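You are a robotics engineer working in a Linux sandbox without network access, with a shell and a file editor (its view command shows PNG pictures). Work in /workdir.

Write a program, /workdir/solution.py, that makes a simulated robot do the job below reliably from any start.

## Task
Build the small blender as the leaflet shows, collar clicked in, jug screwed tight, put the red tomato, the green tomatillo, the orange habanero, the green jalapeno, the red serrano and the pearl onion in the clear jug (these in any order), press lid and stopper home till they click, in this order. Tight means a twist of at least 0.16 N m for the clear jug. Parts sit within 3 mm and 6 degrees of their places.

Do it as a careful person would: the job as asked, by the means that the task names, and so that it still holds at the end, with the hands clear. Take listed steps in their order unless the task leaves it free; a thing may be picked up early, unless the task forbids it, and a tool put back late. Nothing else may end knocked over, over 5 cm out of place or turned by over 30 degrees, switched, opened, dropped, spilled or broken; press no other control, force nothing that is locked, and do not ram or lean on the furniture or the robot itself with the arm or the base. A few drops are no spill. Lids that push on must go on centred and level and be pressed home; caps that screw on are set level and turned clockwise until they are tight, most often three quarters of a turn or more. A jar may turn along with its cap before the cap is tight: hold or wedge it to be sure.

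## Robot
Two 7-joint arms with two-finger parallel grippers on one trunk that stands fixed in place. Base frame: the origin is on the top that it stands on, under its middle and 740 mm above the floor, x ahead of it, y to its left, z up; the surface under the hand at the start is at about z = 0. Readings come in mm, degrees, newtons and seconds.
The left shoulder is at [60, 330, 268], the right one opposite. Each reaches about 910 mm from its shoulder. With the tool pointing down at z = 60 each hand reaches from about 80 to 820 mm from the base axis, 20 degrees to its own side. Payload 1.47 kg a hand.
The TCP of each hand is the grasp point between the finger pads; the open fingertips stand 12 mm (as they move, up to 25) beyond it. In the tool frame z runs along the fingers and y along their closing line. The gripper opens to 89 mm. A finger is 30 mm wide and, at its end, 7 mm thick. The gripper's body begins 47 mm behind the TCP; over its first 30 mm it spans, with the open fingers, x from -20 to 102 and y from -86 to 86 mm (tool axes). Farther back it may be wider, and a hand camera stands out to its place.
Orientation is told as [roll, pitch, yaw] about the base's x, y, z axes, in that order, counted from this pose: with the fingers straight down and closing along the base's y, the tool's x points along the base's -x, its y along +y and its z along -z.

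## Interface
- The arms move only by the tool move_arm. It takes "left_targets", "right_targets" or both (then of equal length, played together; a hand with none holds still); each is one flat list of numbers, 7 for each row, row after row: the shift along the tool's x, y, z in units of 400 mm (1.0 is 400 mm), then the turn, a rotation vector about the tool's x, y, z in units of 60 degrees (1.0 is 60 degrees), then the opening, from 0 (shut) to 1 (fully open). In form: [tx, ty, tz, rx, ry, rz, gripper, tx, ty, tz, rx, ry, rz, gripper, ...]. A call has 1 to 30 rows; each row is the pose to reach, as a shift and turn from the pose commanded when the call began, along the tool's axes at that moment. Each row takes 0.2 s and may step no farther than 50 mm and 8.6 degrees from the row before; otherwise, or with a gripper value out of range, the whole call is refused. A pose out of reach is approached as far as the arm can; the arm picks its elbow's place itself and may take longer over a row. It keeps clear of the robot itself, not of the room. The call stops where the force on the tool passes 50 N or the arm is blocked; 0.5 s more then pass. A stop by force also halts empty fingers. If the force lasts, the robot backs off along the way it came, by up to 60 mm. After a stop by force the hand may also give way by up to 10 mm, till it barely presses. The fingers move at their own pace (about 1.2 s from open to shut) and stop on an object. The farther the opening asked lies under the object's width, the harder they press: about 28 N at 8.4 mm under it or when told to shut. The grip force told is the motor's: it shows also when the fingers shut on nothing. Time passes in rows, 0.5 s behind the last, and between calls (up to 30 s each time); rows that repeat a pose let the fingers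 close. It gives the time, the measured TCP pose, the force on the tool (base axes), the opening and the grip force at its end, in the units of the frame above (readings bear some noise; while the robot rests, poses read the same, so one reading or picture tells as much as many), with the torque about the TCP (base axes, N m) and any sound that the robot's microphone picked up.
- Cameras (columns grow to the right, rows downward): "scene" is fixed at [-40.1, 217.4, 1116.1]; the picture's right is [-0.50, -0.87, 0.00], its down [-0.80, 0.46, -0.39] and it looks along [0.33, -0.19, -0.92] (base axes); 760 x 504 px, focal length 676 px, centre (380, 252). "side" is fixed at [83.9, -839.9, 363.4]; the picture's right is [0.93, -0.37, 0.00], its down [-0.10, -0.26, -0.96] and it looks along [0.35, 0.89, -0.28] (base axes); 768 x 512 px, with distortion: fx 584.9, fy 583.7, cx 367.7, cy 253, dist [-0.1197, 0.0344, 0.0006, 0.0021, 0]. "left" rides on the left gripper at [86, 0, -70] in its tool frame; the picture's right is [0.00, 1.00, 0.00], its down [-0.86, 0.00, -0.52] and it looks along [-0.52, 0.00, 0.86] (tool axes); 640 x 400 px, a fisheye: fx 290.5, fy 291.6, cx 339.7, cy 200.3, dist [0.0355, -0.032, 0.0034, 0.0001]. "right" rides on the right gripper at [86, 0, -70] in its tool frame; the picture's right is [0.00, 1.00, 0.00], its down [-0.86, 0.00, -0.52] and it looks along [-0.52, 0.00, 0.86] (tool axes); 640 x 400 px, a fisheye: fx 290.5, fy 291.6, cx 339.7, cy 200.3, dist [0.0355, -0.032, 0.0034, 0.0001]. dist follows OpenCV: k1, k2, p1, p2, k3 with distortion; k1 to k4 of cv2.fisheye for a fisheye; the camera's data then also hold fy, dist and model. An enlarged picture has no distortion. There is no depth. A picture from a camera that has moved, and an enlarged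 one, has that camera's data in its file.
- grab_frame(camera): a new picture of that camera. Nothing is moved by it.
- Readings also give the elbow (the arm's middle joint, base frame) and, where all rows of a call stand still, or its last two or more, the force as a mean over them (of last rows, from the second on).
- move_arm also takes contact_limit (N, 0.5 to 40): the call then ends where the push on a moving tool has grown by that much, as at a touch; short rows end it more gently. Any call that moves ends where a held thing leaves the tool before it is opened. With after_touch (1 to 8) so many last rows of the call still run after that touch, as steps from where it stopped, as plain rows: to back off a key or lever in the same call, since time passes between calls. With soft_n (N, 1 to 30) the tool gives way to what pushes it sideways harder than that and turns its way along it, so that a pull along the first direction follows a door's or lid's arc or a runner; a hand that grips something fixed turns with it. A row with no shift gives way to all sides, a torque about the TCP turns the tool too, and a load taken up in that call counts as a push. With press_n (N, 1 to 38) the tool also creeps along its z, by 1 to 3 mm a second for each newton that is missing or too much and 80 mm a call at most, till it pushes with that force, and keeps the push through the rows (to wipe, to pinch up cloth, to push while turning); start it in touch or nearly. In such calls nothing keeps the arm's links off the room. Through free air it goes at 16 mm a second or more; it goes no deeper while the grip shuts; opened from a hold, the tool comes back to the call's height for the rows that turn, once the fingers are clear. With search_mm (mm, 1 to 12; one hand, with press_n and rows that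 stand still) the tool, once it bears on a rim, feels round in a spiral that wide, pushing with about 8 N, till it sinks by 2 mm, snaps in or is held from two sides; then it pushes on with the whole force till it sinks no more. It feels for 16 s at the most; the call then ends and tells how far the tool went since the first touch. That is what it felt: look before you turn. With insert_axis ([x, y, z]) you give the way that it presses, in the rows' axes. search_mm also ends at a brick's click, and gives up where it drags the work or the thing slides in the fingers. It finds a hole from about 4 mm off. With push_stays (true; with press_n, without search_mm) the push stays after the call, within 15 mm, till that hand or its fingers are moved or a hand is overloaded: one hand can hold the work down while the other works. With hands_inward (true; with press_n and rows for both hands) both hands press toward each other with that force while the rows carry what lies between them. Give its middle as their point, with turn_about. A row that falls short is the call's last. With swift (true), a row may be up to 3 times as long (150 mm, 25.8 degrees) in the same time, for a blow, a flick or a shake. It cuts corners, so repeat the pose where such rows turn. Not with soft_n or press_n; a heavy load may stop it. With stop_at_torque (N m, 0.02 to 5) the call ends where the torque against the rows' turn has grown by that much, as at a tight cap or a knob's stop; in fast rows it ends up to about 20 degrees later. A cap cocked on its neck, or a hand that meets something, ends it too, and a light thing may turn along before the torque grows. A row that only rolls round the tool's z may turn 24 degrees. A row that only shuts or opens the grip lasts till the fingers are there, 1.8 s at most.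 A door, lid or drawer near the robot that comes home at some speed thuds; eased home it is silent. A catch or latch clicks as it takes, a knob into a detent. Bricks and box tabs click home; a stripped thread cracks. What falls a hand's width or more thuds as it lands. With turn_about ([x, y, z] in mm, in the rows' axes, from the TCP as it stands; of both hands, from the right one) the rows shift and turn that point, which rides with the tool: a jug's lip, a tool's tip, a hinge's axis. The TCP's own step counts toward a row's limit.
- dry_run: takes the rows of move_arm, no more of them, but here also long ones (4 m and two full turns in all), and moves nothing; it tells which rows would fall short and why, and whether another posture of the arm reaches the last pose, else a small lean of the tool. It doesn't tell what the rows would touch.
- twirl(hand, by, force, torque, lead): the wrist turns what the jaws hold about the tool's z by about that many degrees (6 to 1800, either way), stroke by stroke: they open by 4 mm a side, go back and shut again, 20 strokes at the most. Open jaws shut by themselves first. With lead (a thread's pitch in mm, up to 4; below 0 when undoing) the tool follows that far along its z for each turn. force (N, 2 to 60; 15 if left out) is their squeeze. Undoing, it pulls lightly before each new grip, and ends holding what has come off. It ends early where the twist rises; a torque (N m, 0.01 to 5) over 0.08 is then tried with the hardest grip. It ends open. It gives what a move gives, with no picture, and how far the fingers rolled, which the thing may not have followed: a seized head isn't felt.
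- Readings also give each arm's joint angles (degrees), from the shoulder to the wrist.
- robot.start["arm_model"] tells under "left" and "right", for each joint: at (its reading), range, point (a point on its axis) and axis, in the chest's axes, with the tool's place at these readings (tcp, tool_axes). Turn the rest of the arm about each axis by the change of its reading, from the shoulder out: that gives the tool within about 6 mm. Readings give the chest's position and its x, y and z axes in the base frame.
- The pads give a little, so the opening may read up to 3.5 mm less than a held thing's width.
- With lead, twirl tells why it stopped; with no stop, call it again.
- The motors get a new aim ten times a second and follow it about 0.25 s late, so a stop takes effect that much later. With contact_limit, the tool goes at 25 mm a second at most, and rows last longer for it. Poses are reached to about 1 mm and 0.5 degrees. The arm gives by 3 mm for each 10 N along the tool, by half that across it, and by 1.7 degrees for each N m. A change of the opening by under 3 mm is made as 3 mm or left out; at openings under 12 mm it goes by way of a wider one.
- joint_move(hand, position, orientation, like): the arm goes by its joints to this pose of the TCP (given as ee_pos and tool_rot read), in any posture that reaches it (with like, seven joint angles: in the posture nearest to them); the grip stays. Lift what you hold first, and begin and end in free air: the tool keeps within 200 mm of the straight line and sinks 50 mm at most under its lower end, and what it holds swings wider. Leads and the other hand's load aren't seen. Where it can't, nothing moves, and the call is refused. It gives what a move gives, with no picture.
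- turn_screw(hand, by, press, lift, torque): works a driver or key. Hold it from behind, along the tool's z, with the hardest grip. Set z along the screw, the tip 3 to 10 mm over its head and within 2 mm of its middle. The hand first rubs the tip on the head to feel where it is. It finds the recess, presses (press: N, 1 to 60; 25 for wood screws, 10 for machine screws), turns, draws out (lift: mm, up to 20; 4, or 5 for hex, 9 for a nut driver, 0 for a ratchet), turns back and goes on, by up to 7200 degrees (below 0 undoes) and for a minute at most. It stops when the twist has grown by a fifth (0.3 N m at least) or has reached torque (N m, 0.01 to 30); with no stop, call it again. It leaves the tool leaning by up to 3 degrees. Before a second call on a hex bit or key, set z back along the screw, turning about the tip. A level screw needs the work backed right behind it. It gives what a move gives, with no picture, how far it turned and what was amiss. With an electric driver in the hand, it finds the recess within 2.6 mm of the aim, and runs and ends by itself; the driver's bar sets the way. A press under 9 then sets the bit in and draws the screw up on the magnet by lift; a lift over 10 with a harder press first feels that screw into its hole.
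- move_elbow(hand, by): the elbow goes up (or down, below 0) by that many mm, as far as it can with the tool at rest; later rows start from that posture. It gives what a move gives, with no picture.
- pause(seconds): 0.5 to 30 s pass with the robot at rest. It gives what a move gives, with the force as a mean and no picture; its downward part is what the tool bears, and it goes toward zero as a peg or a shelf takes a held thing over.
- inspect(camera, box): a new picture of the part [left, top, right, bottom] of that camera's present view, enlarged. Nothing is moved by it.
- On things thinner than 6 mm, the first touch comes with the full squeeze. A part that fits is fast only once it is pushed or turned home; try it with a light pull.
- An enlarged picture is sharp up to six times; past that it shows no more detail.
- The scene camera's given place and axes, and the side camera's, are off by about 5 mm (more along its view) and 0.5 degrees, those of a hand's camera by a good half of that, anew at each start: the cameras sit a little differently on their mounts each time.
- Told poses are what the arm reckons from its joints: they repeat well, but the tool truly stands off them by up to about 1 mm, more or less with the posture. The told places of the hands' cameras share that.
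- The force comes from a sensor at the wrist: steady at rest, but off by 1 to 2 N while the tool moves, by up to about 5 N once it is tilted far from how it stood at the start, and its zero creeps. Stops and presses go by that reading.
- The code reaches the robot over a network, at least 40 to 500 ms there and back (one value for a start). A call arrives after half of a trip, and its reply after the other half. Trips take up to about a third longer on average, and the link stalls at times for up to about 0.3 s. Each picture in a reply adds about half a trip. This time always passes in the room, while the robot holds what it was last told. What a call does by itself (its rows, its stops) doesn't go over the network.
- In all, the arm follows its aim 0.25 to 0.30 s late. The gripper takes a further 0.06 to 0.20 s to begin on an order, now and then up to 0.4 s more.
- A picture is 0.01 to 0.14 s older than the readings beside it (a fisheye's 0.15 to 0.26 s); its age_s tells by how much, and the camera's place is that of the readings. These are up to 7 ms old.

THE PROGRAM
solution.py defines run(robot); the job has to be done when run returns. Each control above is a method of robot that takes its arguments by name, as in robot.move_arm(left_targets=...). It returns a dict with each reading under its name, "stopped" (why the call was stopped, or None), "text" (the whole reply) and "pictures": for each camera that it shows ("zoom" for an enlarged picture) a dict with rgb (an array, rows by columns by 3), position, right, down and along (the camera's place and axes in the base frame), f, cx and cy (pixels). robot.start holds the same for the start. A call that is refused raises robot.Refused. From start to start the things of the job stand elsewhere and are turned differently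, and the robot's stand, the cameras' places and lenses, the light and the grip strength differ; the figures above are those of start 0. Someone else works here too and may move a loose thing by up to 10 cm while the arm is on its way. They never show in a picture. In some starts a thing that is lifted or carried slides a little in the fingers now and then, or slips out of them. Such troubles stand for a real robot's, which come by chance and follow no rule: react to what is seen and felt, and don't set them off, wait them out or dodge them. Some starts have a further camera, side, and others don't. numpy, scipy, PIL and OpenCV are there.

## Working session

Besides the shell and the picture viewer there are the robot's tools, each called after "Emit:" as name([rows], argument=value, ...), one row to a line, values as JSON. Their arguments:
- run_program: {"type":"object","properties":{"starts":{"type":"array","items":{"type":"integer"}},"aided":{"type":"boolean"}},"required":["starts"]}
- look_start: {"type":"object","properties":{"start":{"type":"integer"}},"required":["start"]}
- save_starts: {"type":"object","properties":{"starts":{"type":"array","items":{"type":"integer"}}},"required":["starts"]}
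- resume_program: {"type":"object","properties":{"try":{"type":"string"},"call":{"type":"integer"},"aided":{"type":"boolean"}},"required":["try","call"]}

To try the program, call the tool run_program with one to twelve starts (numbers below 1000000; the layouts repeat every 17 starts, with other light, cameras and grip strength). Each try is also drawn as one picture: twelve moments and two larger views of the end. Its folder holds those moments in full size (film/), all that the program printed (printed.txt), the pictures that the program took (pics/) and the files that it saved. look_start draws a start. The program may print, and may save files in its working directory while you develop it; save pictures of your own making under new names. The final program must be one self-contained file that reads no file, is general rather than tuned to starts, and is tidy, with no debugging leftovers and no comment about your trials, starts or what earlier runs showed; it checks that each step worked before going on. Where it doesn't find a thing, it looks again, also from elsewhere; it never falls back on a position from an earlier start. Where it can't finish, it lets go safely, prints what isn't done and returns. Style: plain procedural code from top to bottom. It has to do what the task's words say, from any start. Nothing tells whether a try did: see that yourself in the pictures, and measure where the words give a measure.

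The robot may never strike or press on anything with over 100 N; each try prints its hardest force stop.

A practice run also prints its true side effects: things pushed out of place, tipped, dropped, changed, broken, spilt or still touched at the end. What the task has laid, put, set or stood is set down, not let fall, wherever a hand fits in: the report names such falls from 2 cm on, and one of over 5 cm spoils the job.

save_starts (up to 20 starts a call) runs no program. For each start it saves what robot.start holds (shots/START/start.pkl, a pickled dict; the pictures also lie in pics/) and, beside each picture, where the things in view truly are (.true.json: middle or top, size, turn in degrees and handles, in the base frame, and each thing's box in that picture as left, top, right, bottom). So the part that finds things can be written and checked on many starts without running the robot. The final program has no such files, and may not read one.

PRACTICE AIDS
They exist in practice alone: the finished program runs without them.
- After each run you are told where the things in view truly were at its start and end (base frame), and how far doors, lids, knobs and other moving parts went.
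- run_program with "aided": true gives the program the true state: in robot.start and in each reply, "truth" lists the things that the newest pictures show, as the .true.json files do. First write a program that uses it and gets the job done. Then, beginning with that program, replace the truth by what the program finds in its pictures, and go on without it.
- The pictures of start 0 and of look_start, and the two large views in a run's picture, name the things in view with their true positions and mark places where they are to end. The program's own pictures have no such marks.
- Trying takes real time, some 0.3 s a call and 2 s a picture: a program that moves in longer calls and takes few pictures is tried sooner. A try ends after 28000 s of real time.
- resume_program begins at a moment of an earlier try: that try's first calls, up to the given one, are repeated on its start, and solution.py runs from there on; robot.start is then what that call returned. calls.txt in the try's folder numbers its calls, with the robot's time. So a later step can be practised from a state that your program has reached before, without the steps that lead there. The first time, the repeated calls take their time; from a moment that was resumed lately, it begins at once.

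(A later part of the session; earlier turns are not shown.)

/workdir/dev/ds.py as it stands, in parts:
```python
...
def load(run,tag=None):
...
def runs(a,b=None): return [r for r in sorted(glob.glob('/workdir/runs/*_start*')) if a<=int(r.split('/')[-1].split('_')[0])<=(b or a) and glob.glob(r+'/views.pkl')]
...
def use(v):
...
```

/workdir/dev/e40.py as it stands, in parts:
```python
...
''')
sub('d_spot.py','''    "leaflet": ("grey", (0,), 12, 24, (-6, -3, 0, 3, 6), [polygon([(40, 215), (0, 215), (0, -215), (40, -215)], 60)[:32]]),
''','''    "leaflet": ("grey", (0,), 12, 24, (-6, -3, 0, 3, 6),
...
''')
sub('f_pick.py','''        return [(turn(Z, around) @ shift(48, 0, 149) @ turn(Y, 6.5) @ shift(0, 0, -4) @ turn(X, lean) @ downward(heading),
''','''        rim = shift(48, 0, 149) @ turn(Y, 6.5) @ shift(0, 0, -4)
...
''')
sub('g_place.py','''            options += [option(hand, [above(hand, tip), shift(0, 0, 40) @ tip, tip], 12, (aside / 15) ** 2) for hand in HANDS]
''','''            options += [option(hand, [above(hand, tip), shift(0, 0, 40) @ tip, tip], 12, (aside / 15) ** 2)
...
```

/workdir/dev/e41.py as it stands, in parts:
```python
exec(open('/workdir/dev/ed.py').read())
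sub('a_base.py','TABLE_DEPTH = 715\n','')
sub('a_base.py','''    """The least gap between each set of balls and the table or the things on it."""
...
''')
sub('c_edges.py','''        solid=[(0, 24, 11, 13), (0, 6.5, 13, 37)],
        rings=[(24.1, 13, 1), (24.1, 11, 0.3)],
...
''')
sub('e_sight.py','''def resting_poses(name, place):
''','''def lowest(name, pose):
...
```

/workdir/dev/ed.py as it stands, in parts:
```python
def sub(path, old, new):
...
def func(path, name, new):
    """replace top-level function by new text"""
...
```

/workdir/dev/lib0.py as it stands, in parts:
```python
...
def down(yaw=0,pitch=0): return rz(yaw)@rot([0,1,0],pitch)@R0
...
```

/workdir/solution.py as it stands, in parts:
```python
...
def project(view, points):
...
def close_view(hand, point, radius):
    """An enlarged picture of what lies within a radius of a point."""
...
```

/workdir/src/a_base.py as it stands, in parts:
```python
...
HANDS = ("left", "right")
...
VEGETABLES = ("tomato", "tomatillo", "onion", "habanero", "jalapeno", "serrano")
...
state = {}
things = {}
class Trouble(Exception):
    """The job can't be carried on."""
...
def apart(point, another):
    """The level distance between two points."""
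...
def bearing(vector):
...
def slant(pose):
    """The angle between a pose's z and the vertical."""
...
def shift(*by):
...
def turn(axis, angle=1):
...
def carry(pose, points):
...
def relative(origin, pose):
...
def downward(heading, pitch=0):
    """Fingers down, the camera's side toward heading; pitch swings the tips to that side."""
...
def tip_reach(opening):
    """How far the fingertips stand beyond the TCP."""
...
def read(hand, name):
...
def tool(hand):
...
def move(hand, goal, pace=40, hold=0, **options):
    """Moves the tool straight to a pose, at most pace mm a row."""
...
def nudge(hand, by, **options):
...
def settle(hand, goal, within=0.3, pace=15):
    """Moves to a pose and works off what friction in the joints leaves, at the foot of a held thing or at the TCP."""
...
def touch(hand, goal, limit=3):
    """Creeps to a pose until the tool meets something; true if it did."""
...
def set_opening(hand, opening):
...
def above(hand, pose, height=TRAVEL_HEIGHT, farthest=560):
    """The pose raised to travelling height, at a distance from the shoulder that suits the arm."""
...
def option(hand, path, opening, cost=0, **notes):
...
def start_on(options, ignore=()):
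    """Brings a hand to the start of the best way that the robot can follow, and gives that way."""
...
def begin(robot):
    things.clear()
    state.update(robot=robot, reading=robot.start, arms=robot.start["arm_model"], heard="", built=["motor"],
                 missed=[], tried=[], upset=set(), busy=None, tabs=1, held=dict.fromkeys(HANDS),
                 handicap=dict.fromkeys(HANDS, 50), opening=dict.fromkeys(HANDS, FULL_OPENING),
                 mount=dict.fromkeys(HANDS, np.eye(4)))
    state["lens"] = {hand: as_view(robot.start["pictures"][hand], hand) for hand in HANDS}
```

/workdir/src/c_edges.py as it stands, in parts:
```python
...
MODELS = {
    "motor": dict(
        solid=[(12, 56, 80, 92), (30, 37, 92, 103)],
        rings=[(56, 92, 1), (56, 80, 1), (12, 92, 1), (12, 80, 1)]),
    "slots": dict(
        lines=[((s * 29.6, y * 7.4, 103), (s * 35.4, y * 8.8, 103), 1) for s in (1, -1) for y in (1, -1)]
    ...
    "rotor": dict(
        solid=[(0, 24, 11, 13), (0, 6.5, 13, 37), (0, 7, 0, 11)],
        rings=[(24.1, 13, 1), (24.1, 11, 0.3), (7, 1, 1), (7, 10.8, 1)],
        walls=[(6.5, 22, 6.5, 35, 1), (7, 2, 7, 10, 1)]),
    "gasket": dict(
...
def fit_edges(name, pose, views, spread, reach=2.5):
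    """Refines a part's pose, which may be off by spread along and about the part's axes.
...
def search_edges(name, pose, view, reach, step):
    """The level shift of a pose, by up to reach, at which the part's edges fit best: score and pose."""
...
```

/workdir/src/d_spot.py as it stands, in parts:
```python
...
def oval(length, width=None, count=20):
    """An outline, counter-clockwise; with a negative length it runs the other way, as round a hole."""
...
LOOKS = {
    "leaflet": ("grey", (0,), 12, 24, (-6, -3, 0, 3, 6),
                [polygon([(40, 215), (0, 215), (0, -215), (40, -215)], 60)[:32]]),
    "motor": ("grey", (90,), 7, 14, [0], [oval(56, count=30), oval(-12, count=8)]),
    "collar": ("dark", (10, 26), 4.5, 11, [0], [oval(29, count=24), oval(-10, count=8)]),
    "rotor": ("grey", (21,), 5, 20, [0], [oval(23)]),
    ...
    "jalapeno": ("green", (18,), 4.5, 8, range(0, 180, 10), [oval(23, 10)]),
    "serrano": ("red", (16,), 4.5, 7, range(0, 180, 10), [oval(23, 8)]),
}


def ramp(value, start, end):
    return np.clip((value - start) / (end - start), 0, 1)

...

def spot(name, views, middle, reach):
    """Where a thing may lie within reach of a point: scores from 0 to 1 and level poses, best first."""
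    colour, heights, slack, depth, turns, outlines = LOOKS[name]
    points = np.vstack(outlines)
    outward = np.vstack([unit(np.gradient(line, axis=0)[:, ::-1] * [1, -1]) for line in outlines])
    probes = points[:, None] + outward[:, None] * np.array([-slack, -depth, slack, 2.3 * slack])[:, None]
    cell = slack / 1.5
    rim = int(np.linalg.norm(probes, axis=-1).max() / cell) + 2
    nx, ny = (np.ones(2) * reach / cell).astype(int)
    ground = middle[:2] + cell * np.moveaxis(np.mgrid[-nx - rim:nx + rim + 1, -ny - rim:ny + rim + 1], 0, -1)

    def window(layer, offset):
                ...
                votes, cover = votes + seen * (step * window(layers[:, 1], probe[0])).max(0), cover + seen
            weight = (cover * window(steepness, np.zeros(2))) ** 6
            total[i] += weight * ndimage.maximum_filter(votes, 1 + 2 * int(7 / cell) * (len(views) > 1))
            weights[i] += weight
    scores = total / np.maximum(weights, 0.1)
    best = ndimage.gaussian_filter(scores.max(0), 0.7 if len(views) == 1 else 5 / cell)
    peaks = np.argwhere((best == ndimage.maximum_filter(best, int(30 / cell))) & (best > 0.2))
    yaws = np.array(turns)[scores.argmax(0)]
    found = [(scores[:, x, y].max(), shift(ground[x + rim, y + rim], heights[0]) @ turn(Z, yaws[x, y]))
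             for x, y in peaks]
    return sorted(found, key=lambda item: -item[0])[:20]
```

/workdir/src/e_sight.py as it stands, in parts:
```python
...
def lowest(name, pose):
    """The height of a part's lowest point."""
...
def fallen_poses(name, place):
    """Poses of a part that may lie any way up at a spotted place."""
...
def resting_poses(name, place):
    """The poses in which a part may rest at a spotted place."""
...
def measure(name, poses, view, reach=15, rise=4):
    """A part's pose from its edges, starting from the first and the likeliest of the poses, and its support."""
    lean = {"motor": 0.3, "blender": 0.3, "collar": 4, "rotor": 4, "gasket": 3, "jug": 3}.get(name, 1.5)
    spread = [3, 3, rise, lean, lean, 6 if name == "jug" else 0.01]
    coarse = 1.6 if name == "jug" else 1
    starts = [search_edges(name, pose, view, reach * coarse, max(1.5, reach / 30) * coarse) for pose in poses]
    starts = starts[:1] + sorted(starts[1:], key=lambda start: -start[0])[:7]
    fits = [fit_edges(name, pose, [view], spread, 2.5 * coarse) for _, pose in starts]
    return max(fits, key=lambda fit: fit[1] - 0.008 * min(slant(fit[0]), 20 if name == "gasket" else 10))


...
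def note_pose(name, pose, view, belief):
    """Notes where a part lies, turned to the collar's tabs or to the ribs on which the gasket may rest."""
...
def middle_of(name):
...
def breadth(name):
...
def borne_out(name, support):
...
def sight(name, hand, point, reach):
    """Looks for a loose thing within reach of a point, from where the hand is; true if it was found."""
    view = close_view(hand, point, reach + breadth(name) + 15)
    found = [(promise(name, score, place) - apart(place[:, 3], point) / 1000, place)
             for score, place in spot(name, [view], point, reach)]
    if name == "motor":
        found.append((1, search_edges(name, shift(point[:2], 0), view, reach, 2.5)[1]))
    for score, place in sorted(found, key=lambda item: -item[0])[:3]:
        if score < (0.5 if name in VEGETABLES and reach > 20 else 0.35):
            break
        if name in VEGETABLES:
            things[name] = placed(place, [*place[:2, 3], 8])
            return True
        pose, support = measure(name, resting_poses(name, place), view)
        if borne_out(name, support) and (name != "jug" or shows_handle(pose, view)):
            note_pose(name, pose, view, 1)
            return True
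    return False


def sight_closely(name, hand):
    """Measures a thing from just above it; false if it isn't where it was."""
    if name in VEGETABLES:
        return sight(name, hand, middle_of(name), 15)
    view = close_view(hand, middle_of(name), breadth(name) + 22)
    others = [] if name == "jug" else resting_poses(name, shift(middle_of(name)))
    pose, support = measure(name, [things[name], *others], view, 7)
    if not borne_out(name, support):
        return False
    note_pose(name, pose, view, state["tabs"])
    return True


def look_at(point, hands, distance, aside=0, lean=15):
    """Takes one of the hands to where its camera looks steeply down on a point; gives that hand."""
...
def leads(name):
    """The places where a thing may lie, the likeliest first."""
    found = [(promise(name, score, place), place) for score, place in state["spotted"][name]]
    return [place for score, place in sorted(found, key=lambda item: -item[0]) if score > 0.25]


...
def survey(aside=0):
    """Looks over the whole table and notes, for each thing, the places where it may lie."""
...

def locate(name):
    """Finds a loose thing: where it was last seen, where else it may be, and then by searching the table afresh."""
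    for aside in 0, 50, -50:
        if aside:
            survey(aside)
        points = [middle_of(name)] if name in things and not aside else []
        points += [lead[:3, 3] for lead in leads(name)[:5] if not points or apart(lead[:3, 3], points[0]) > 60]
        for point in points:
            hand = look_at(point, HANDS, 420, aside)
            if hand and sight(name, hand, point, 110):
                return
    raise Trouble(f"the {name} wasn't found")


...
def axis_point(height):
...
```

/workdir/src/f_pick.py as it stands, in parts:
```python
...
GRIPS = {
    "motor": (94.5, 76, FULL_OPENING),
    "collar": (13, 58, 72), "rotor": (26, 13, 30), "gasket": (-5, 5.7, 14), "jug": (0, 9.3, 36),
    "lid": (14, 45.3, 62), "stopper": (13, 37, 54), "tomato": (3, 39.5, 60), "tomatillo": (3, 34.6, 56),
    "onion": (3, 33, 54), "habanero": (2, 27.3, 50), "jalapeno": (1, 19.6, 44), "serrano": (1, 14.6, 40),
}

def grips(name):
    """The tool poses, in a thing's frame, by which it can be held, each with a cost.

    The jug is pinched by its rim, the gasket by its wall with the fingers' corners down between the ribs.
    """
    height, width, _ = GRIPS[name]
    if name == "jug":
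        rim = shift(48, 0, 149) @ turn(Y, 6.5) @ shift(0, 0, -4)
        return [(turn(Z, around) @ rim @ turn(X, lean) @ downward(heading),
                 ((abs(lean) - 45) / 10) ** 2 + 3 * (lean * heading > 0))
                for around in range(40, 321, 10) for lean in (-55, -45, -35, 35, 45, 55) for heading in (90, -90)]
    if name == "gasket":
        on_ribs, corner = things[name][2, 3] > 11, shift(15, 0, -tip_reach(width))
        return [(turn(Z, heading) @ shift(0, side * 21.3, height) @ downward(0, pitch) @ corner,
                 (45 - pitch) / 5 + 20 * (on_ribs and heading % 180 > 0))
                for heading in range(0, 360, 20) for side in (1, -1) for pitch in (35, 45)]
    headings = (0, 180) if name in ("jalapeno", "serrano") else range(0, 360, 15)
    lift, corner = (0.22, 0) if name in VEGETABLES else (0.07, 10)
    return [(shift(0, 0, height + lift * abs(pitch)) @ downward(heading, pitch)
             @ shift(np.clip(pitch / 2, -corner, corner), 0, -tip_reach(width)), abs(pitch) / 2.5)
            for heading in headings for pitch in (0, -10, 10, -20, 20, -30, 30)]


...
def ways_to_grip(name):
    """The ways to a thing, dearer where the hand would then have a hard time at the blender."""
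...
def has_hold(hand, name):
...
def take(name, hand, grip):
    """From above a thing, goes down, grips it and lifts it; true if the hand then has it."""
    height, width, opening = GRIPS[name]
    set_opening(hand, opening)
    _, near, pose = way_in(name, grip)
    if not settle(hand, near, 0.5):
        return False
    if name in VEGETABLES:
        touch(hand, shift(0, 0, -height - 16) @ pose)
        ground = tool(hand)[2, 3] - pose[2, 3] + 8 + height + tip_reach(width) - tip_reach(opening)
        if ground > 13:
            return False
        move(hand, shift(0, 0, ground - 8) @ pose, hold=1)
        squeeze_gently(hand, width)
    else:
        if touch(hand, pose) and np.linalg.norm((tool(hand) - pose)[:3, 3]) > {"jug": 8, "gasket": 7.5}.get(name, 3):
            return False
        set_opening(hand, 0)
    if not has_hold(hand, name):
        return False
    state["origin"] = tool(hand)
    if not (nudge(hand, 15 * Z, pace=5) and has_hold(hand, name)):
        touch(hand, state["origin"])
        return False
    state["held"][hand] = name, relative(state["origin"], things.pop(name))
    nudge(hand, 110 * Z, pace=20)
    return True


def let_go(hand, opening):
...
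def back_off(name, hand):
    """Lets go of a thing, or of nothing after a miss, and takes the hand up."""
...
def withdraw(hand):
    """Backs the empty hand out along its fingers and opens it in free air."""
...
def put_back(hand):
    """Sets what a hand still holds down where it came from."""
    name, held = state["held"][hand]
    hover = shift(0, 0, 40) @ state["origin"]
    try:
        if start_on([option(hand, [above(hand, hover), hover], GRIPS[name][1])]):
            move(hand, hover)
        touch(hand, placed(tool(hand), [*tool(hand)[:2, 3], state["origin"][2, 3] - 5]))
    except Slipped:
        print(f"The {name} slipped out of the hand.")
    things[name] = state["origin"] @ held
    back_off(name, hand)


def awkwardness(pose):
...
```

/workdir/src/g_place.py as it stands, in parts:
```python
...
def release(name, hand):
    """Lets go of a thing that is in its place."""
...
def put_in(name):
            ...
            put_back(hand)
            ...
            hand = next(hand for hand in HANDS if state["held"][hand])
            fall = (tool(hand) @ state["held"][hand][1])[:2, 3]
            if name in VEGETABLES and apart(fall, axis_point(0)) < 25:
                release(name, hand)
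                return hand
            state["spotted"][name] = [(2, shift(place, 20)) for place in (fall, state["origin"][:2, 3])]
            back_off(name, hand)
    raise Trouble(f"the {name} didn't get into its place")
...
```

View /workdir/my/m1.png

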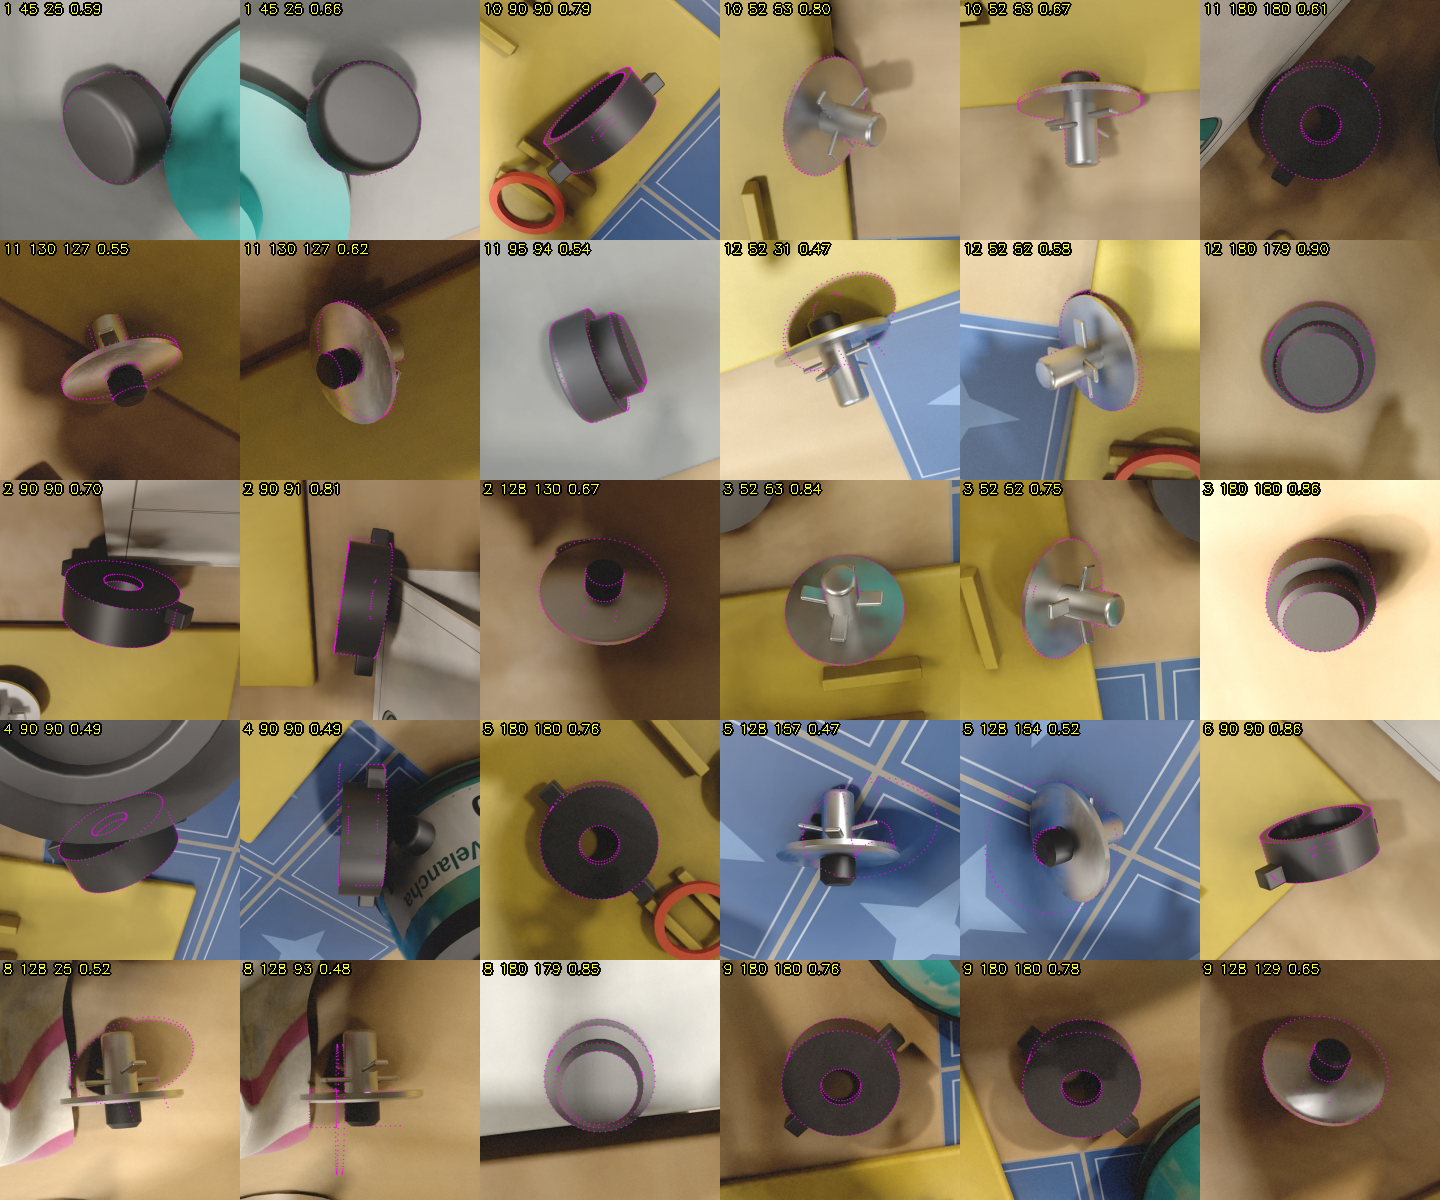

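```bash
cd /workdir && cat > dev/t65.py <<'E'
exec(open('/workdir/dev/ds.py').read())
import time,collections
D=pickle.load(open('/workdir/my/fallen.pkl','rb'))
bad={(12,'collar'),(3,'collar'),(5,'stopper'),(4,'stopper')}
G=collections.defaultdict(list)
for v in D:
    n=v['name']
    if not v['tag'].startswith('near') or (v['start'],n) in bad or v.get('model')=='fisheye' or v['start']==7: continue
    G[n,v['start']].append(v)
for (n,s),views in sorted(G.items()):
    for v in views: use(v)
    c=np.array(v['t']['centre']); t0=time.time()
    starts=[]
    for v in views:
        starts+=sorted((search_edges(n,p,v,14,2) for p in fallen_poses(n,shift(c+[6,-5,0]))),key=lambda s:-s[0])[:4]
    fits=sorted((fit_edges(n,p,views,[4,4,4,10,10,0.01],4) for _,p in starts),key=lambda f:-f[1])
    pose,sup=fits[0]
    alt=[f for f in fits if f[0][:3,2]@pose[:3,2]<0.9][:1]
    e=carry(pose,Z*{'collar':10,'rotor':18.5,'stopper':12}[n])-c
    ok=abs(slant(pose)-v['t']['tilt'])<10
    print(s,n,v['t']['tilt'],'->',round(slant(pose)),round(sup,2),e.round(1),'' if ok else 'WRONG',[(round(slant(p)),round(float(q),2)) for p,q in alt],round(lowest(n,pose),1),round(time.time()-t0,1))
E
OMP_NUM_THREADS=1 python dev/t65.py &
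cat > dev/t66.py <<'E'
exec(open('/workdir/dev/ds.py').read())
D=pickle.load(open('/workdir/my/fallen.pkl','rb'))
LOOKS['f collar']=("dark",(33,),5,9,range(0,180,15),[oval(30,14)])
LOOKS['f stopper']=("dark",(23,),5,10,range(0,180,30),[oval(19,14)])
LOOKS['f rotor']=("dark",(27,),3,6,[0],[oval(7.5,count=12)])
res=[]
for v in D:
    n=v['name']
    if not v['tag'].startswith('far') or v.get('model')=='fisheye' or v['start']==7 or (v['start'],n) in {(3,'collar'),(5,'stopper')}: continue
    use(v); c=np.array(v['t']['centre']); s=f"{n} {v['start']} {v['t']['tilt']}: "
    for l in n,'f '+n:
        f=spot(l,[v],c,110); hit=[(i,sc,apart(p[:,3],c),p) for i,(sc,p) in enumerate(f) if apart(p[:,3],c)<18]
        oth=max([sc for sc,p in f if apart(p[:,3],c)>30],default=0)
        s+=(f"#{hit[0][0]} {hit[0][1]:.2f} d{hit[0][2]:.0f}" if hit else '--')+f" (o {oth:.2f}) | "
    pose,sup=measure(n,fallen_poses(n,shift(c+[5,5,0])),v)
    res.append(s+f"fit {slant(pose):.0f} {sup:.2f} d{apart(carry(pose,12*Z),c):.0f}")
print('\n'.join(sorted(res)))
E
OMP_NUM_THREADS=1 python dev/t66.py > my/t66.txt; wait; cat my/t66.txt
```

```text
2 collar 90 -> 90 0.81 [-0.3  0.  -0.7]  [(90, 0.27)] -0.8 2.3
4 collar 90 -> 90 0.68 [0.6 0.2 0.3]  [(88, 0.26)] 0.3 2.2
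5 collar 180 -> 180 0.79 [ 0.3 -0.4 -0.1]  [(151, 0.32)] 7.8 2.4
6 collar 90 -> 90 0.88 [ 0.1  0.1 -0.1]  [(90, 0.64)] 7.9 2.3
8 collar 0 -> 0 0.89 [ 0.5 -0.5 -0.9]  [(153, 0.41)] 7.1 2.5
9 collar 180 -> 180 0.81 [-0.  -0.2 -0.2]  [(21, 0.32)] -0.3 2.4
10 collar 90 -> 90 0.83 [ 0.1  0.1 -0.3]  [(90, 0.67)] 7.7 2.4
11 collar 180 -> 180 0.59 [ 0.3  0.  -0.3]  [(153, 0.31)] -0.5 2.5
1 rotor 0 -> 0 0.87 [-0.4  0.7 -0.5]  [(26, 0.34)] -0.1 2.1
2 rotor 128 -> 128 0.7 [ 0.5 -0.1 -0.6]  [(52, 0.68)] -1.1 2.1
3 rotor 52 -> 53 0.8 [-0.8  0.9 -0.6]  [(128, 0.54)] -0.2 1.9
5 rotor 128 -> 128 0.61 [ 0.4  0.2 -0.7]  [(91, 0.33)] -1.2 1.9
6 rotor 0 -> 0 0.86 [ 0.  -0.1 -0.5]  [(124, 0.27)] -0.1 1.9
8 rotor 128 -> 96 0.44 [13.9  2.6  6.9] WRONG [(127, 0.42)] -0.4 2.0
9 rotor 128 -> 128 0.69 [ 0.5 -0.1 -1. ]  [(52, 0.6)] -1.6 1.9
10 rotor 52 -> 52 0.77 [-0.4  0.2 -0.4]  [(128, 0.58)] 0.0 2.0
11 rotor 130 -> 49 0.7 [-5.9  7.7  7.9] WRONG [(131, 0.69)] 8.8 1.9
12 rotor 52 -> 51 0.43 [0.9 3.4 2.5]  [(127, 0.39)] 3.2 1.9
1 stopper 45 -> 49 0.57 [-0.1  1.   0.5]  [(17, 0.52)] 8.2 2.0
2 stopper 0 -> 2 0.74 [-0.2  0.4 -0.1]  [] 7.5 2.1
3 stopper 180 -> 180 0.82 [-0.2  0.1  0.5]  [(33, 0.39)] 2.1 2.0
8 stopper 180 -> 179 0.8 [-0.1 -0.1  0.5]  [(23, 0.42)] 2.0 1.9
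10 stopper 0 -> 2 0.8 [-0.2  0.3  0.3]  [(41, 0.54)] -0.1 1.9
11 stopper 95 -> 96 0.63 [ 0.2  0.2 -0.2]  [(31, 0.45)] 7.2 1.9
12 stopper 180 -> 180 0.8 [ 0.2 -0.4  0.2]  [(11, 0.47)] 1.8 1.9
collar 1 0: #0 0.94 d3 (o 0.39) | #0 0.82 d14 (o 0.51) | fit 1 0.86 d1
collar 1 0: #0 0.98 d0 (o 0.45) | #0 0.83 d12 (o 0.46) | fit 1 0.87 d2
collar 10 90: #0 0.54 d11 (o 0.36) | #0 0.89 d7 (o 0.52) | fit 89 0.69 d1
collar 10 90: #0 0.68 d9 (o 0.40) | #0 0.83 d7 (o 0.49) | fit 90 0.65 d2
collar 11 180: #0 0.63 d6 (o 0.59) | #0 0.80 d11 (o 0.69) | fit 179 0.75 d2
collar 11 180: #0 0.67 d4 (o 0.62) | #0 0.72 d15 (o 0.72) | fit 179 0.73 d2
collar 12 180: #0 0.55 d15 (o 0.28) | #0 0.76 d17 (o 0.45) | fit 179 0.68 d1
collar 12 180: #0 0.56 d15 (o 0.32) | -- (o 0.38) | fit 179 0.71 d1
collar 2 90: #0 0.85 d3 (o 0.43) | #0 0.82 d15 (o 0.80) | fit 90 0.67 d1
collar 2 90: #0 0.87 d4 (o 0.41) | #0 0.80 d12 (o 0.57) | fit 90 0.63 d2
collar 4 90: #0 0.79 d7 (o 0.46) | #0 0.85 d7 (o 0.62) | fit 91 0.53 d2
collar 4 90: -- (o 0.52) | #1 0.74 d7 (o 0.68) | fit 94 0.53 d13
collar 5 180: #0 0.67 d4 (o 0.24) | #0 0.72 d7 (o 0.44) | fit 179 0.80 d2
collar 5 180: #0 0.69 d4 (o 0.29) | #0 0.78 d7 (o 0.46) | fit 179 0.79 d1
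collar 6 90: #0 0.38 d13 (o 0.29) | #0 0.89 d0 (o 0.56) | fit 91 0.80 d1
collar 6 90: #0 0.51 d12 (o 0.30) | #0 0.84 d3 (o 0.59) | fit 90 0.70 d1
collar 8 0: #0 0.86 d3 (o 0.35) | #1 0.77 d11 (o 0.60) | fit 1 0.88 d2
collar 8 0: #0 0.90 d3 (o 0.34) | #0 0.87 d17 (o 0.55) | fit 1 0.88 d2
collar 9 180: #0 0.69 d3 (o 0.49) | #1 0.71 d5 (o 0.72) | fit 179 0.78 d2
collar 9 180: #0 0.71 d4 (o 0.62) | #0 0.76 d7 (o 0.71) | fit 180 0.77 d2
rotor 1 0: #0 1.00 d0 (o 0.39) | #2 0.82 d9 (o 0.85) | fit 1 0.93 d1
rotor 1 0: #0 1.00 d0 (o 0.40) | #2 0.84 d7 (o 0.89) | fit 0 0.91 d1
rotor 10 52: #0 0.40 d3 (o 0.37) | #1 0.77 d13 (o 0.83) | fit 51 0.48 d6
rotor 10 52: #2 0.34 d0 (o 0.39) | #0 0.84 d11 (o 0.58) | fit 53 0.57 d6
rotor 11 130: #4 0.35 d12 (o 0.57) | #0 1.00 d10 (o 0.91) | fit 131 0.77 d6
rotor 11 130: #4 0.35 d7 (o 0.58) | #0 1.00 d8 (o 1.00) | fit 130 0.71 d5
rotor 12 52: #0 0.41 d3 (o 0.38) | #3 0.53 d11 (o 0.78) | fit 53 0.60 d7
rotor 12 52: #0 0.70 d5 (o 0.38) | #2 0.56 d13 (o 0.71) | fit 53 0.62 d6
rotor 2 128: #0 0.29 d12 (o 0.21) | #0 1.00 d10 (o 0.00) | fit 52 0.75 d6
rotor 2 128: #0 0.30 d7 (o 0.00) | #0 0.98 d10 (o 0.36) | fit 51 0.71 d6
rotor 3 52: #3 0.31 d7 (o 0.56) | #5 0.52 d12 (o 0.93) | fit 53 0.60 d6
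rotor 3 52: #3 0.34 d3 (o 0.59) | #2 0.68 d14 (o 0.93) | fit 50 0.54 d6
rotor 5 128: #0 0.45 d5 (o 0.33) | #0 0.78 d6 (o 0.47) | fit 91 0.48 d14
rotor 5 128: #0 0.56 d10 (o 0.51) | #0 0.74 d6 (o 0.54) | fit 51 0.59 d4
rotor 6 0: #0 0.54 d3 (o 0.40) | -- (o 0.64) | fit 2 0.85 d1
rotor 6 0: #0 0.62 d5 (o 0.43) | #2 0.63 d14 (o 0.68) | fit 2 0.85 d1
rotor 8 128: #4 0.37 d14 (o 0.47) | #0 1.00 d6 (o 0.73) | fit 131 0.57 d2
rotor 8 128: #7 0.29 d17 (o 0.58) | #0 1.00 d8 (o 0.73) | fit 127 0.54 d4
rotor 9 128: #0 0.33 d9 (o 0.00) | #0 1.00 d9 (o 0.64) | fit 126 0.49 d8
rotor 9 128: #0 0.35 d7 (o 0.00) | #0 1.00 d10 (o 0.29) | fit 128 0.53 d8
stopper 1 45: #0 0.96 d3 (o 0.80) | #1 0.75 d13 (o 0.78) | fit 52 0.60 d3
stopper 1 45: #0 0.99 d0 (o 0.63) | #1 0.70 d7 (o 0.82) | fit 25 0.67 d4
stopper 10 0: #0 0.75 d3 (o 0.74) | #1 0.69 d5 (o 0.68) | fit 0 0.53 d1
stopper 10 0: #1 0.66 d0 (o 0.71) | #1 0.66 d3 (o 0.85) | fit 25 0.78 d1
stopper 11 95: #0 0.89 d4 (o 0.82) | #1 0.82 d0 (o 0.98) | fit 91 0.69 d2
stopper 11 95: #0 0.95 d4 (o 0.33) | #0 0.92 d0 (o 0.36) | fit 92 0.57 d2
stopper 12 180: #0 0.96 d3 (o 0.46) | #0 0.79 d3 (o 0.53) | fit 0 0.66 d3
stopper 12 180: #0 1.00 d4 (o 0.44) | #0 0.88 d5 (o 0.56) | fit 0 0.70 d3
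stopper 2 0: #0 0.67 d11 (o 0.41) | -- (o 0.52) | fit 0 0.77 d1
stopper 2 0: #0 0.86 d0 (o 0.36) | #0 0.73 d14 (o 0.57) | fit 0 0.75 d1
stopper 3 180: #0 0.85 d3 (o 0.37) | #0 0.92 d5 (o 0.47) | fit 0 0.71 d2
stopper 3 180: #0 0.98 d4 (o 0.36) | #0 0.97 d3 (o 0.37) | fit 0 0.66 d3
stopper 4 95: #3 0.38 d12 (o 0.83) | -- (o 0.90) | fit 0 0.29 d11
stopper 4 95: -- (o 0.73) | #6 0.52 d3 (o 0.85) | fit 0 0.22 d4
stopper 8 180: #0 0.75 d4 (o 0.35) | #0 0.79 d12 (o 0.46) | fit 1 0.65 d3
stopper 8 180: -- (o 0.35) | -- (o 0.38) | fit 25 0.63 d5
```

```bash
cd /workdir && cat > dev/e42.py <<'E'
exec(open('/workdir/dev/ed.py').read())
sub('a_base.py','upset=set()','upset={}')
sub('c_edges.py','''        rings=[(24.1, 13, 1), (24.1, 11, 0.3), (7, 1, 1), (7, 10.8, 1)],
''','''        rings=[(24.1, 13, 1), (24.1, 11, 0.3), (7, 1, 1), (7, 10.8, 1), (6.5, 36.2, 0.7)],
''')
sub('c_edges.py','(0, 6.5, 13, 37), (0, 7, 0, 11)]','(0, 6.5, 13, 36.2), (0, 7, 1, 11)]')
sub('d_spot.py','''    "serrano": ("red", (16,), 4.5, 7, range(0, 180, 10), [oval(23, 8)]),
}
''','''    "serrano": ("red", (16,), 4.5, 7, range(0, 180, 10), [oval(23, 8)]),
}

# The underside of a fallen rotor mirrors the table, so it is spotted by its black shaft.
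SHAFT_LOOK = ("dark", (27,), 3, 6, [0], [oval(7.5, count=12)])
''')
sub('d_spot.py','''def spot(name, views, middle, reach):
    """Where a thing may lie within reach of a point: scores from 0 to 1 and level poses, best first."""
    colour, heights, slack, depth, turns, outlines = LOOKS[name]
''','''def match_look(look, views, middle, reach):
    """The places within reach of a point that have this look: scores from 0 to 1 and level poses."""
    colour, heights, slack, depth, turns, outlines = look
''')
sub('d_spot.py','''    found = [(scores[:, x, y].max(), shift(ground[x + rim, y + rim], heights[0]) @ turn(Z, yaws[x, y]))
             for x, y in peaks]
    return sorted(found, key=lambda item: -item[0])[:20]
''','''    return [(scores[:, x, y].max(), shift(ground[x + rim, y + rim], heights[0]) @ turn(Z, yaws[x, y]))
            for x, y in peaks]


def best_first(found):
    return sorted(found, key=lambda item: -item[0])


def spot(name, views, middle, reach):
    """Where a thing may lie within reach of a point: scores and level poses, best first."""
    found = match_look(LOOKS[name], views, middle, reach)
    if name == "rotor" and name in state["upset"]:
        found += [(0.7 * score, place) for score, place in match_look(SHAFT_LOOK, views, middle, reach)]
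    return best_first(found)[:20]
''')
sub('e_sight.py','sorted(starts[1:], key=lambda start: -start[0])[:7]','best_first(starts[1:])[:7]')
sub('e_sight.py','''    for score, place in sorted(found, key=lambda item: -item[0])[:3]:
''','''    if name in state["upset"]:
        return sight_fallen(name, view, [place for score, place in best_first(found)[:8] if score > 0.2])
    for score, place in best_first(found)[:3]:
''')
sub('e_sight.py','in sorted(found, key=lambda item: -item[0]) if score > 0.25]','in best_first(found) if score > 0.25]')
sub('e_sight.py','''def sight_closely(name, hand):
''','''def sight_fallen(name, view, places):
    """Views the likeliest of the places from three sides for a part that may lie any way up; true if it is there."""
    fits = [measure(name, fallen_poses(name, place), view) for place in places]
    pose, support = max(fits, key=lambda fit: fit[1], default=(None, 0))
    if support < 0.45:
        return False
    point, views, starts = carry(pose, 12 * Z), [], []
    for aside in -80, 0, 80:
        hand = look_at(point, HANDS, 220, aside)
        if hand:
            views.append(close_view(hand, point, breadth(name) + 28))
            found = [search_edges(name, pose, views[-1], 14, 2) for pose in fallen_poses(name, shift(point))]
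            starts += best_first(found)[:5]
    fits = [fit_edges(name, start, views, [4, 4, 4, 10, 10, 0.01], 4) for _, start in starts]
    pose, support = max(fits, key=lambda fit: fit[1], default=(None, 0))
    if not borne_out(name, support):
        return False
    note_pose(name, pose, views[-1], 1)
    return True


def sight_closely(name, hand):
''')
sub('e_sight.py','''        if aside:
            survey(aside)
''','''        if aside:
            may_have_fallen(name, [])
            survey(aside)
''')
sub('e_sight.py','''def locate(name):
''','''def may_have_fallen(name, flat_places):
    """Notes that a part may lie any way up from now on, and where it could be stood on its foot again."""
    if name in WAISTS:
        state["upset"].setdefault(name, flat_places)


def locate(name):
''')
sub('f_pick.py','''

def grips(name):
''','''
# Height and width of the diameter across which a fallen part is taken, and the tilt up to which it counts as standing.
WAISTS = {"collar": (11, 58, 14), "rotor": (12, 48, 36), "stopper": (15, 37, 10)}


def grips(name):
''')
func('f_pick.py','pick_up','''def ways_to_fallen(name):
    """The ways to grip a fallen part across its level diameter, each with the pitch at which to set it down."""
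    height, width, _ = WAISTS[name]
    pose, options = things[name], []
    for heading in bearing(pose[:3, 2]) + np.arange(0, 360, 15):
        ahead, aside, up = carry(turn(Z, -heading), pose[:3, 2])
        tilt = np.degrees(np.arctan2(ahead, up))
        for pitch in range(-35, 66, 10):
            ending = np.clip(pitch + tilt, -30, 68)
            remaining = abs(pitch + tilt - ending)
            if abs(aside) > 0.15 or remaining > max(abs(tilt) - 80, 25):
                continue
            tips = shift(carry(pose, height * Z)) @ downward(heading, pitch) @ shift(0, 0, 5)
            tips[2, 3] = max(tips[2, 3], lowest(name, pose) + 15 * abs(tips[2, 0]) + 1)
            grip = tips @ shift(0, 0, -tip_reach(width))
            path = [above(hand, grip), shift(0, 0, 90) @ grip, shift(0, 0, 40) @ grip, grip]
            options += [option(hand, path, width + 30, remaining / 10 + (pitch / 30) ** 2, ending=ending)
                        for hand in HANDS]
    return options


def set_down(name, hand, pitch):
    """Sets a held part down with the hand at that pitch, at a flat place or else where it lay."""
    held, opening, options = state["held"][hand][1], read(hand, "grip_width") + 12, []
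    for number, place in enumerate([*state["upset"][name], state["origin"] @ held]):
        for heading in range(0, 360, 15):
            part = downward(heading, pitch) @ held
            pose = shift((place - part @ shift(12 * Z))[:2, 3], 8 - lowest(name, part)) @ downward(heading, pitch)
            path = [above(hand, pose, 300), shift(0, 0, 90) @ pose, shift(0, 0, 25) @ pose, pose]
            options.append(option(hand, path, opening, 8 * number))
    way = start_on(options)
    if not way:
        return put_back(hand)
    if move(hand, way["path"][1]) and move(hand, way["path"][2], 15):
        touch(hand, shift(0, 0, -11) @ way["path"][3])
    things[name] = tool(hand) @ held
    let_go(hand, opening)
    nudge(hand, 70 * Z, pace=10)
    withdraw(hand)


def turn_up(name):
    """Turns a fallen part toward upright, by as much as the hand can lean: about a quarter turn."""
    way = start_on(ways_to_fallen(name), [name])
    if not way:
        raise Trouble(f"the {name} has fallen over where no hand can turn it")
    hand, (_, high, near, grip) = way["hand"], way["path"]
    state["tried"].append(way)
    set_opening(hand, way["opening"])
    if move(hand, high) and settle(hand, near, 0.5):
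        touch(hand, grip)
    if tool(hand)[2, 3] < grip[2, 3] + 4 and set_opening(hand, 0) > WAISTS[name][1] - 4:
        lift(name, hand, tool(hand))
        set_down(name, hand, way["ending"])
    else:
        set_opening(hand, way["opening"])
        withdraw(hand)


def pick_up(name):
    """Finds a thing, stands it on its foot if it has fallen over, and lifts it; gives the hand that holds it."""
    for _ in range(8):
        locate(name)
        if name in state["upset"] and slant(things[name]) > WAISTS[name][2]:
            turn_up(name)
            continue
        way = start_on(ways_to_grip(name), [name])
        if not way:
            continue
        hand = way["hand"]
        state["tried"].append(way)
        if move(hand, way["path"][1]) and sight_closely(name, hand):
            grip = min((grip for grip, _ in grips(name)),
                       key=lambda grip: np.linalg.norm((things[name] @ grip - way["path"][-1]) * [50, 50, 50, 1]))
            if take(name, hand, grip):
                return hand
        state["missed"].append((name, middle_of(name)))
        back_off(name, hand)
    raise Trouble(f"the {name} couldn't be picked up")
''')
sub('f_pick.py','''    state["origin"] = tool(hand)
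    if not (nudge(hand, 15 * Z, pace=5) and has_hold(hand, name)):
        touch(hand, state["origin"])
        return False
    state["held"][hand] = name, relative(state["origin"], things.pop(name))
    nudge(hand, 110 * Z, pace=20)
    return True
''','''    origin = tool(hand)
    if not (nudge(hand, 15 * Z, pace=5) and has_hold(hand, name)):
        touch(hand, origin)
        return False
    lift(name, hand, origin)
    return True


def lift(name, hand, origin):
    """Notes that the hand holds a thing, which it gripped in that pose, and lifts it clear."""
    state["origin"] = origin
    state["held"][hand] = name, relative(origin, things.pop(name))
    nudge(hand, 110 * Z, pace=20)
''')
sub('f_pick.py','''    lift, corner = (0.22, 0) if name in VEGETABLES else (0.07, 10)
    return [(shift(0, 0, height + lift * abs(pitch))''','''    climb, corner = (0.22, 0) if name in VEGETABLES else (0.07, 10)
    return [(shift(0, 0, height + climb * abs(pitch))''')
sub('f_pick.py','''    things[name] = state["origin"] @ held
    back_off(name, hand)
''','''    things[name] = state["origin"] @ held
    let_go(hand, max(GRIPS[name][2], read(hand, "grip_width") + 8))
    withdraw(hand)
''')
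sub('f_pick.py','''        print(f"The {name} slipped out of the hand.")
''','''        may_have_fallen(name, [state["origin"] @ held])
''')
sub('g_place.py','''            fall = (tool(hand) @ state["held"][hand][1])[:2, 3]
            if name in VEGETABLES and apart(fall, axis_point(0)) < 25:
                release(name, hand)
                return hand
            state["spotted"][name] = [(2, shift(place, 20)) for place in (fall, state["origin"][:2, 3])]
''','''            fall, source = (pose @ state["held"][hand][1] for pose in (tool(hand), state["origin"]))
            if name in VEGETABLES and apart(fall[:, 3], axis_point(0)) < 25:
                release(name, hand)
                return hand
            print(f"The {name} slipped out of the hand.")
            state["spotted"][name] = [(2, shift(pose[:2, 3], 20)) for pose in (fall, source)]
            may_have_fallen(name, [source])
''')
E
python dev/e42.py && ./mk.sh && awk 'length>120 {print FILENAME": "FNR": "length}' solution.py; OMP_NUM_THREADS=1 python dev/t65.py | grep rotor
cat > dev/t67.py <<'E'
# normal-mode regression for rotor/stopper models: old vs new
exec(open('/workdir/dev/ds.py').read())
old={'rotor':dict(solid=[(0, 24, 11, 13), (0, 6.5, 13, 37)],rings=[(24.1, 13, 1), (24.1, 11, 0.3)],walls=[(6.5, 22, 6.5, 35, 1)]),'stopper':dict(solid=[(0, 18.6, 9.4, 22.3)],rings=[(18.6, 22.3, 1), (18.9, 9.4, 1)],walls=[(19, 11, 19, 21, 1)])}
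new={k:MODELS[k] for k in old}
import collections
if not os.path.exists('/workdir/my/rs.pkl'):
    pickle.dump([v for r in runs(50,51) for v in load(r,'(sight|sight_closely) (rotor|stopper)|sight_load') if not v['load'] or v['load'][0] in old],open('/workdir/my/rs.pkl','wb'))
R=collections.defaultdict(list)
for v in pickle.load(open('/workdir/my/rs.pkl','rb')):
    use(v); kind=v['tag'].split()[0]; n=v['load'][0] if kind=='sight_load' else v['tag'].split()[1]
    c=np.array(v['raw'][n]['centre']); h={'rotor':18.5,'stopper':12}[n]
    px=project(v,c)
    if not (60<px[0]<v['rgb'].shape[1]-60 and 60<px[1]<v['rgb'].shape[0]-60): continue
    r=[]
    for M in old,new:
        MODELS.update(M)
        if kind=='sight': p,s=measure(n,resting_poses(n,shift(c+[3,3,0])),v)
        elif kind=='sight_closely': p,s=measure(n,[v['things'][n],*resting_poses(n,shift(carry(v['things'][n],12*Z)))],v,7)
        else:
            held=v['load'][1]; p,s=measure(n,[v["tool"] @ held, *(search_edges(n, shift(0, 0, -k) @ v["tool"] @ held, v, 15, 1.5)[1] for k in (0, 4, 8))],v,3,2)
        e=carry(p,h*Z)-c; r+=[s,np.hypot(*e[:2]),abs(e[2]),abs(slant(p)-v['raw'][n]['tilt'])]
    R[n,kind].append(r)
for k,r in sorted(R.items()):
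    r=np.array(r); print(k,len(r),'mean',r.mean(0),'minsup',r[:,[0,4]].min(0),'max',r[:,[1,2,3,5,6,7]].max(0))
E
OMP_NUM_THREADS=1 python dev/t67.py
```

```text
1 rotor 0 -> 0 0.84 [-0.4  0.7 -0.6]  [(54, 0.29)] 0.9 2.1
2 rotor 128 -> 124 0.57 [-0.9  0.2 -0.9]  [(157, 0.39)] -1.7 2.1
3 rotor 52 -> 52 0.73 [-0.8  0.9 -0.7]  [(125, 0.47)] -0.2 2.0
5 rotor 128 -> 128 0.57 [ 0.5  0.2 -0.8]  [(92, 0.31)] -0.8 2.1
6 rotor 0 -> 0 0.84 [ 0.  -0.1 -0.6]  [(28, 0.32)] 0.9 2.1
8 rotor 128 -> 125 0.56 [-0.2 -0.1 -0.4]  [(129, 0.39)] -1.1 2.1
9 rotor 128 -> 130 0.61 [ 0.2  0.  -1.8]  [(21, 0.34)] -2.3 2.2
10 rotor 52 -> 52 0.72 [-0.3  0.2 -0.3]  [(177, 0.3)] 0.1 2.3
11 rotor 130 -> 131 0.67 [ 0.6  0.5 -0.6]  [(175, 0.44)] 6.8 2.3
12 rotor 52 -> 51 0.44 [0.9 3.3 2.4]  [(93, 0.35)] 3.1 2.1
('rotor', 'sight') 24 mean [0.89 1.39 0.64 1.06 0.85 1.42 0.9  0.66] minsup [0.74 0.74] max [2.49 2.28 2.3  2.34 3.26 3.05]
('rotor', 'sight_closely') 24 mean [0.87 0.63 0.55 0.26 0.86 0.65 0.98 0.74] minsup [0.79 0.79] max [1.36 1.27 0.57 1.42 1.66 1.16]
('rotor', 'sight_load') 22 mean [0.73 0.81 0.43 1.29 0.73 0.83 0.75 0.66] minsup [0.66 0.65] max [1.67 1.19 2.51 1.65 2.09 2.29]
('stopper', 'sight') 26 mean [0.76 1.86 1.41 2.43 0.76 1.91 1.41 2.41] minsup [0.65 0.67] max [6.17 9.38 7.32 6.19 9.45 7.35]
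('stopper', 'sight_closely') 22 mean [0.79 0.89 0.32 1.66 0.79 0.89 0.34 1.37] minsup [0.7  0.71] max [2.66 1.11 7.08 2.67 1.11 7.07]
('stopper', 'sight_load') 22 mean [0.69 0.83 0.49 1.55 0.74 0.85 0.63 1.54] minsup [0.52 0.6 ] max [1.9  1.49 6.48 2.59 2.11 6.76]
```

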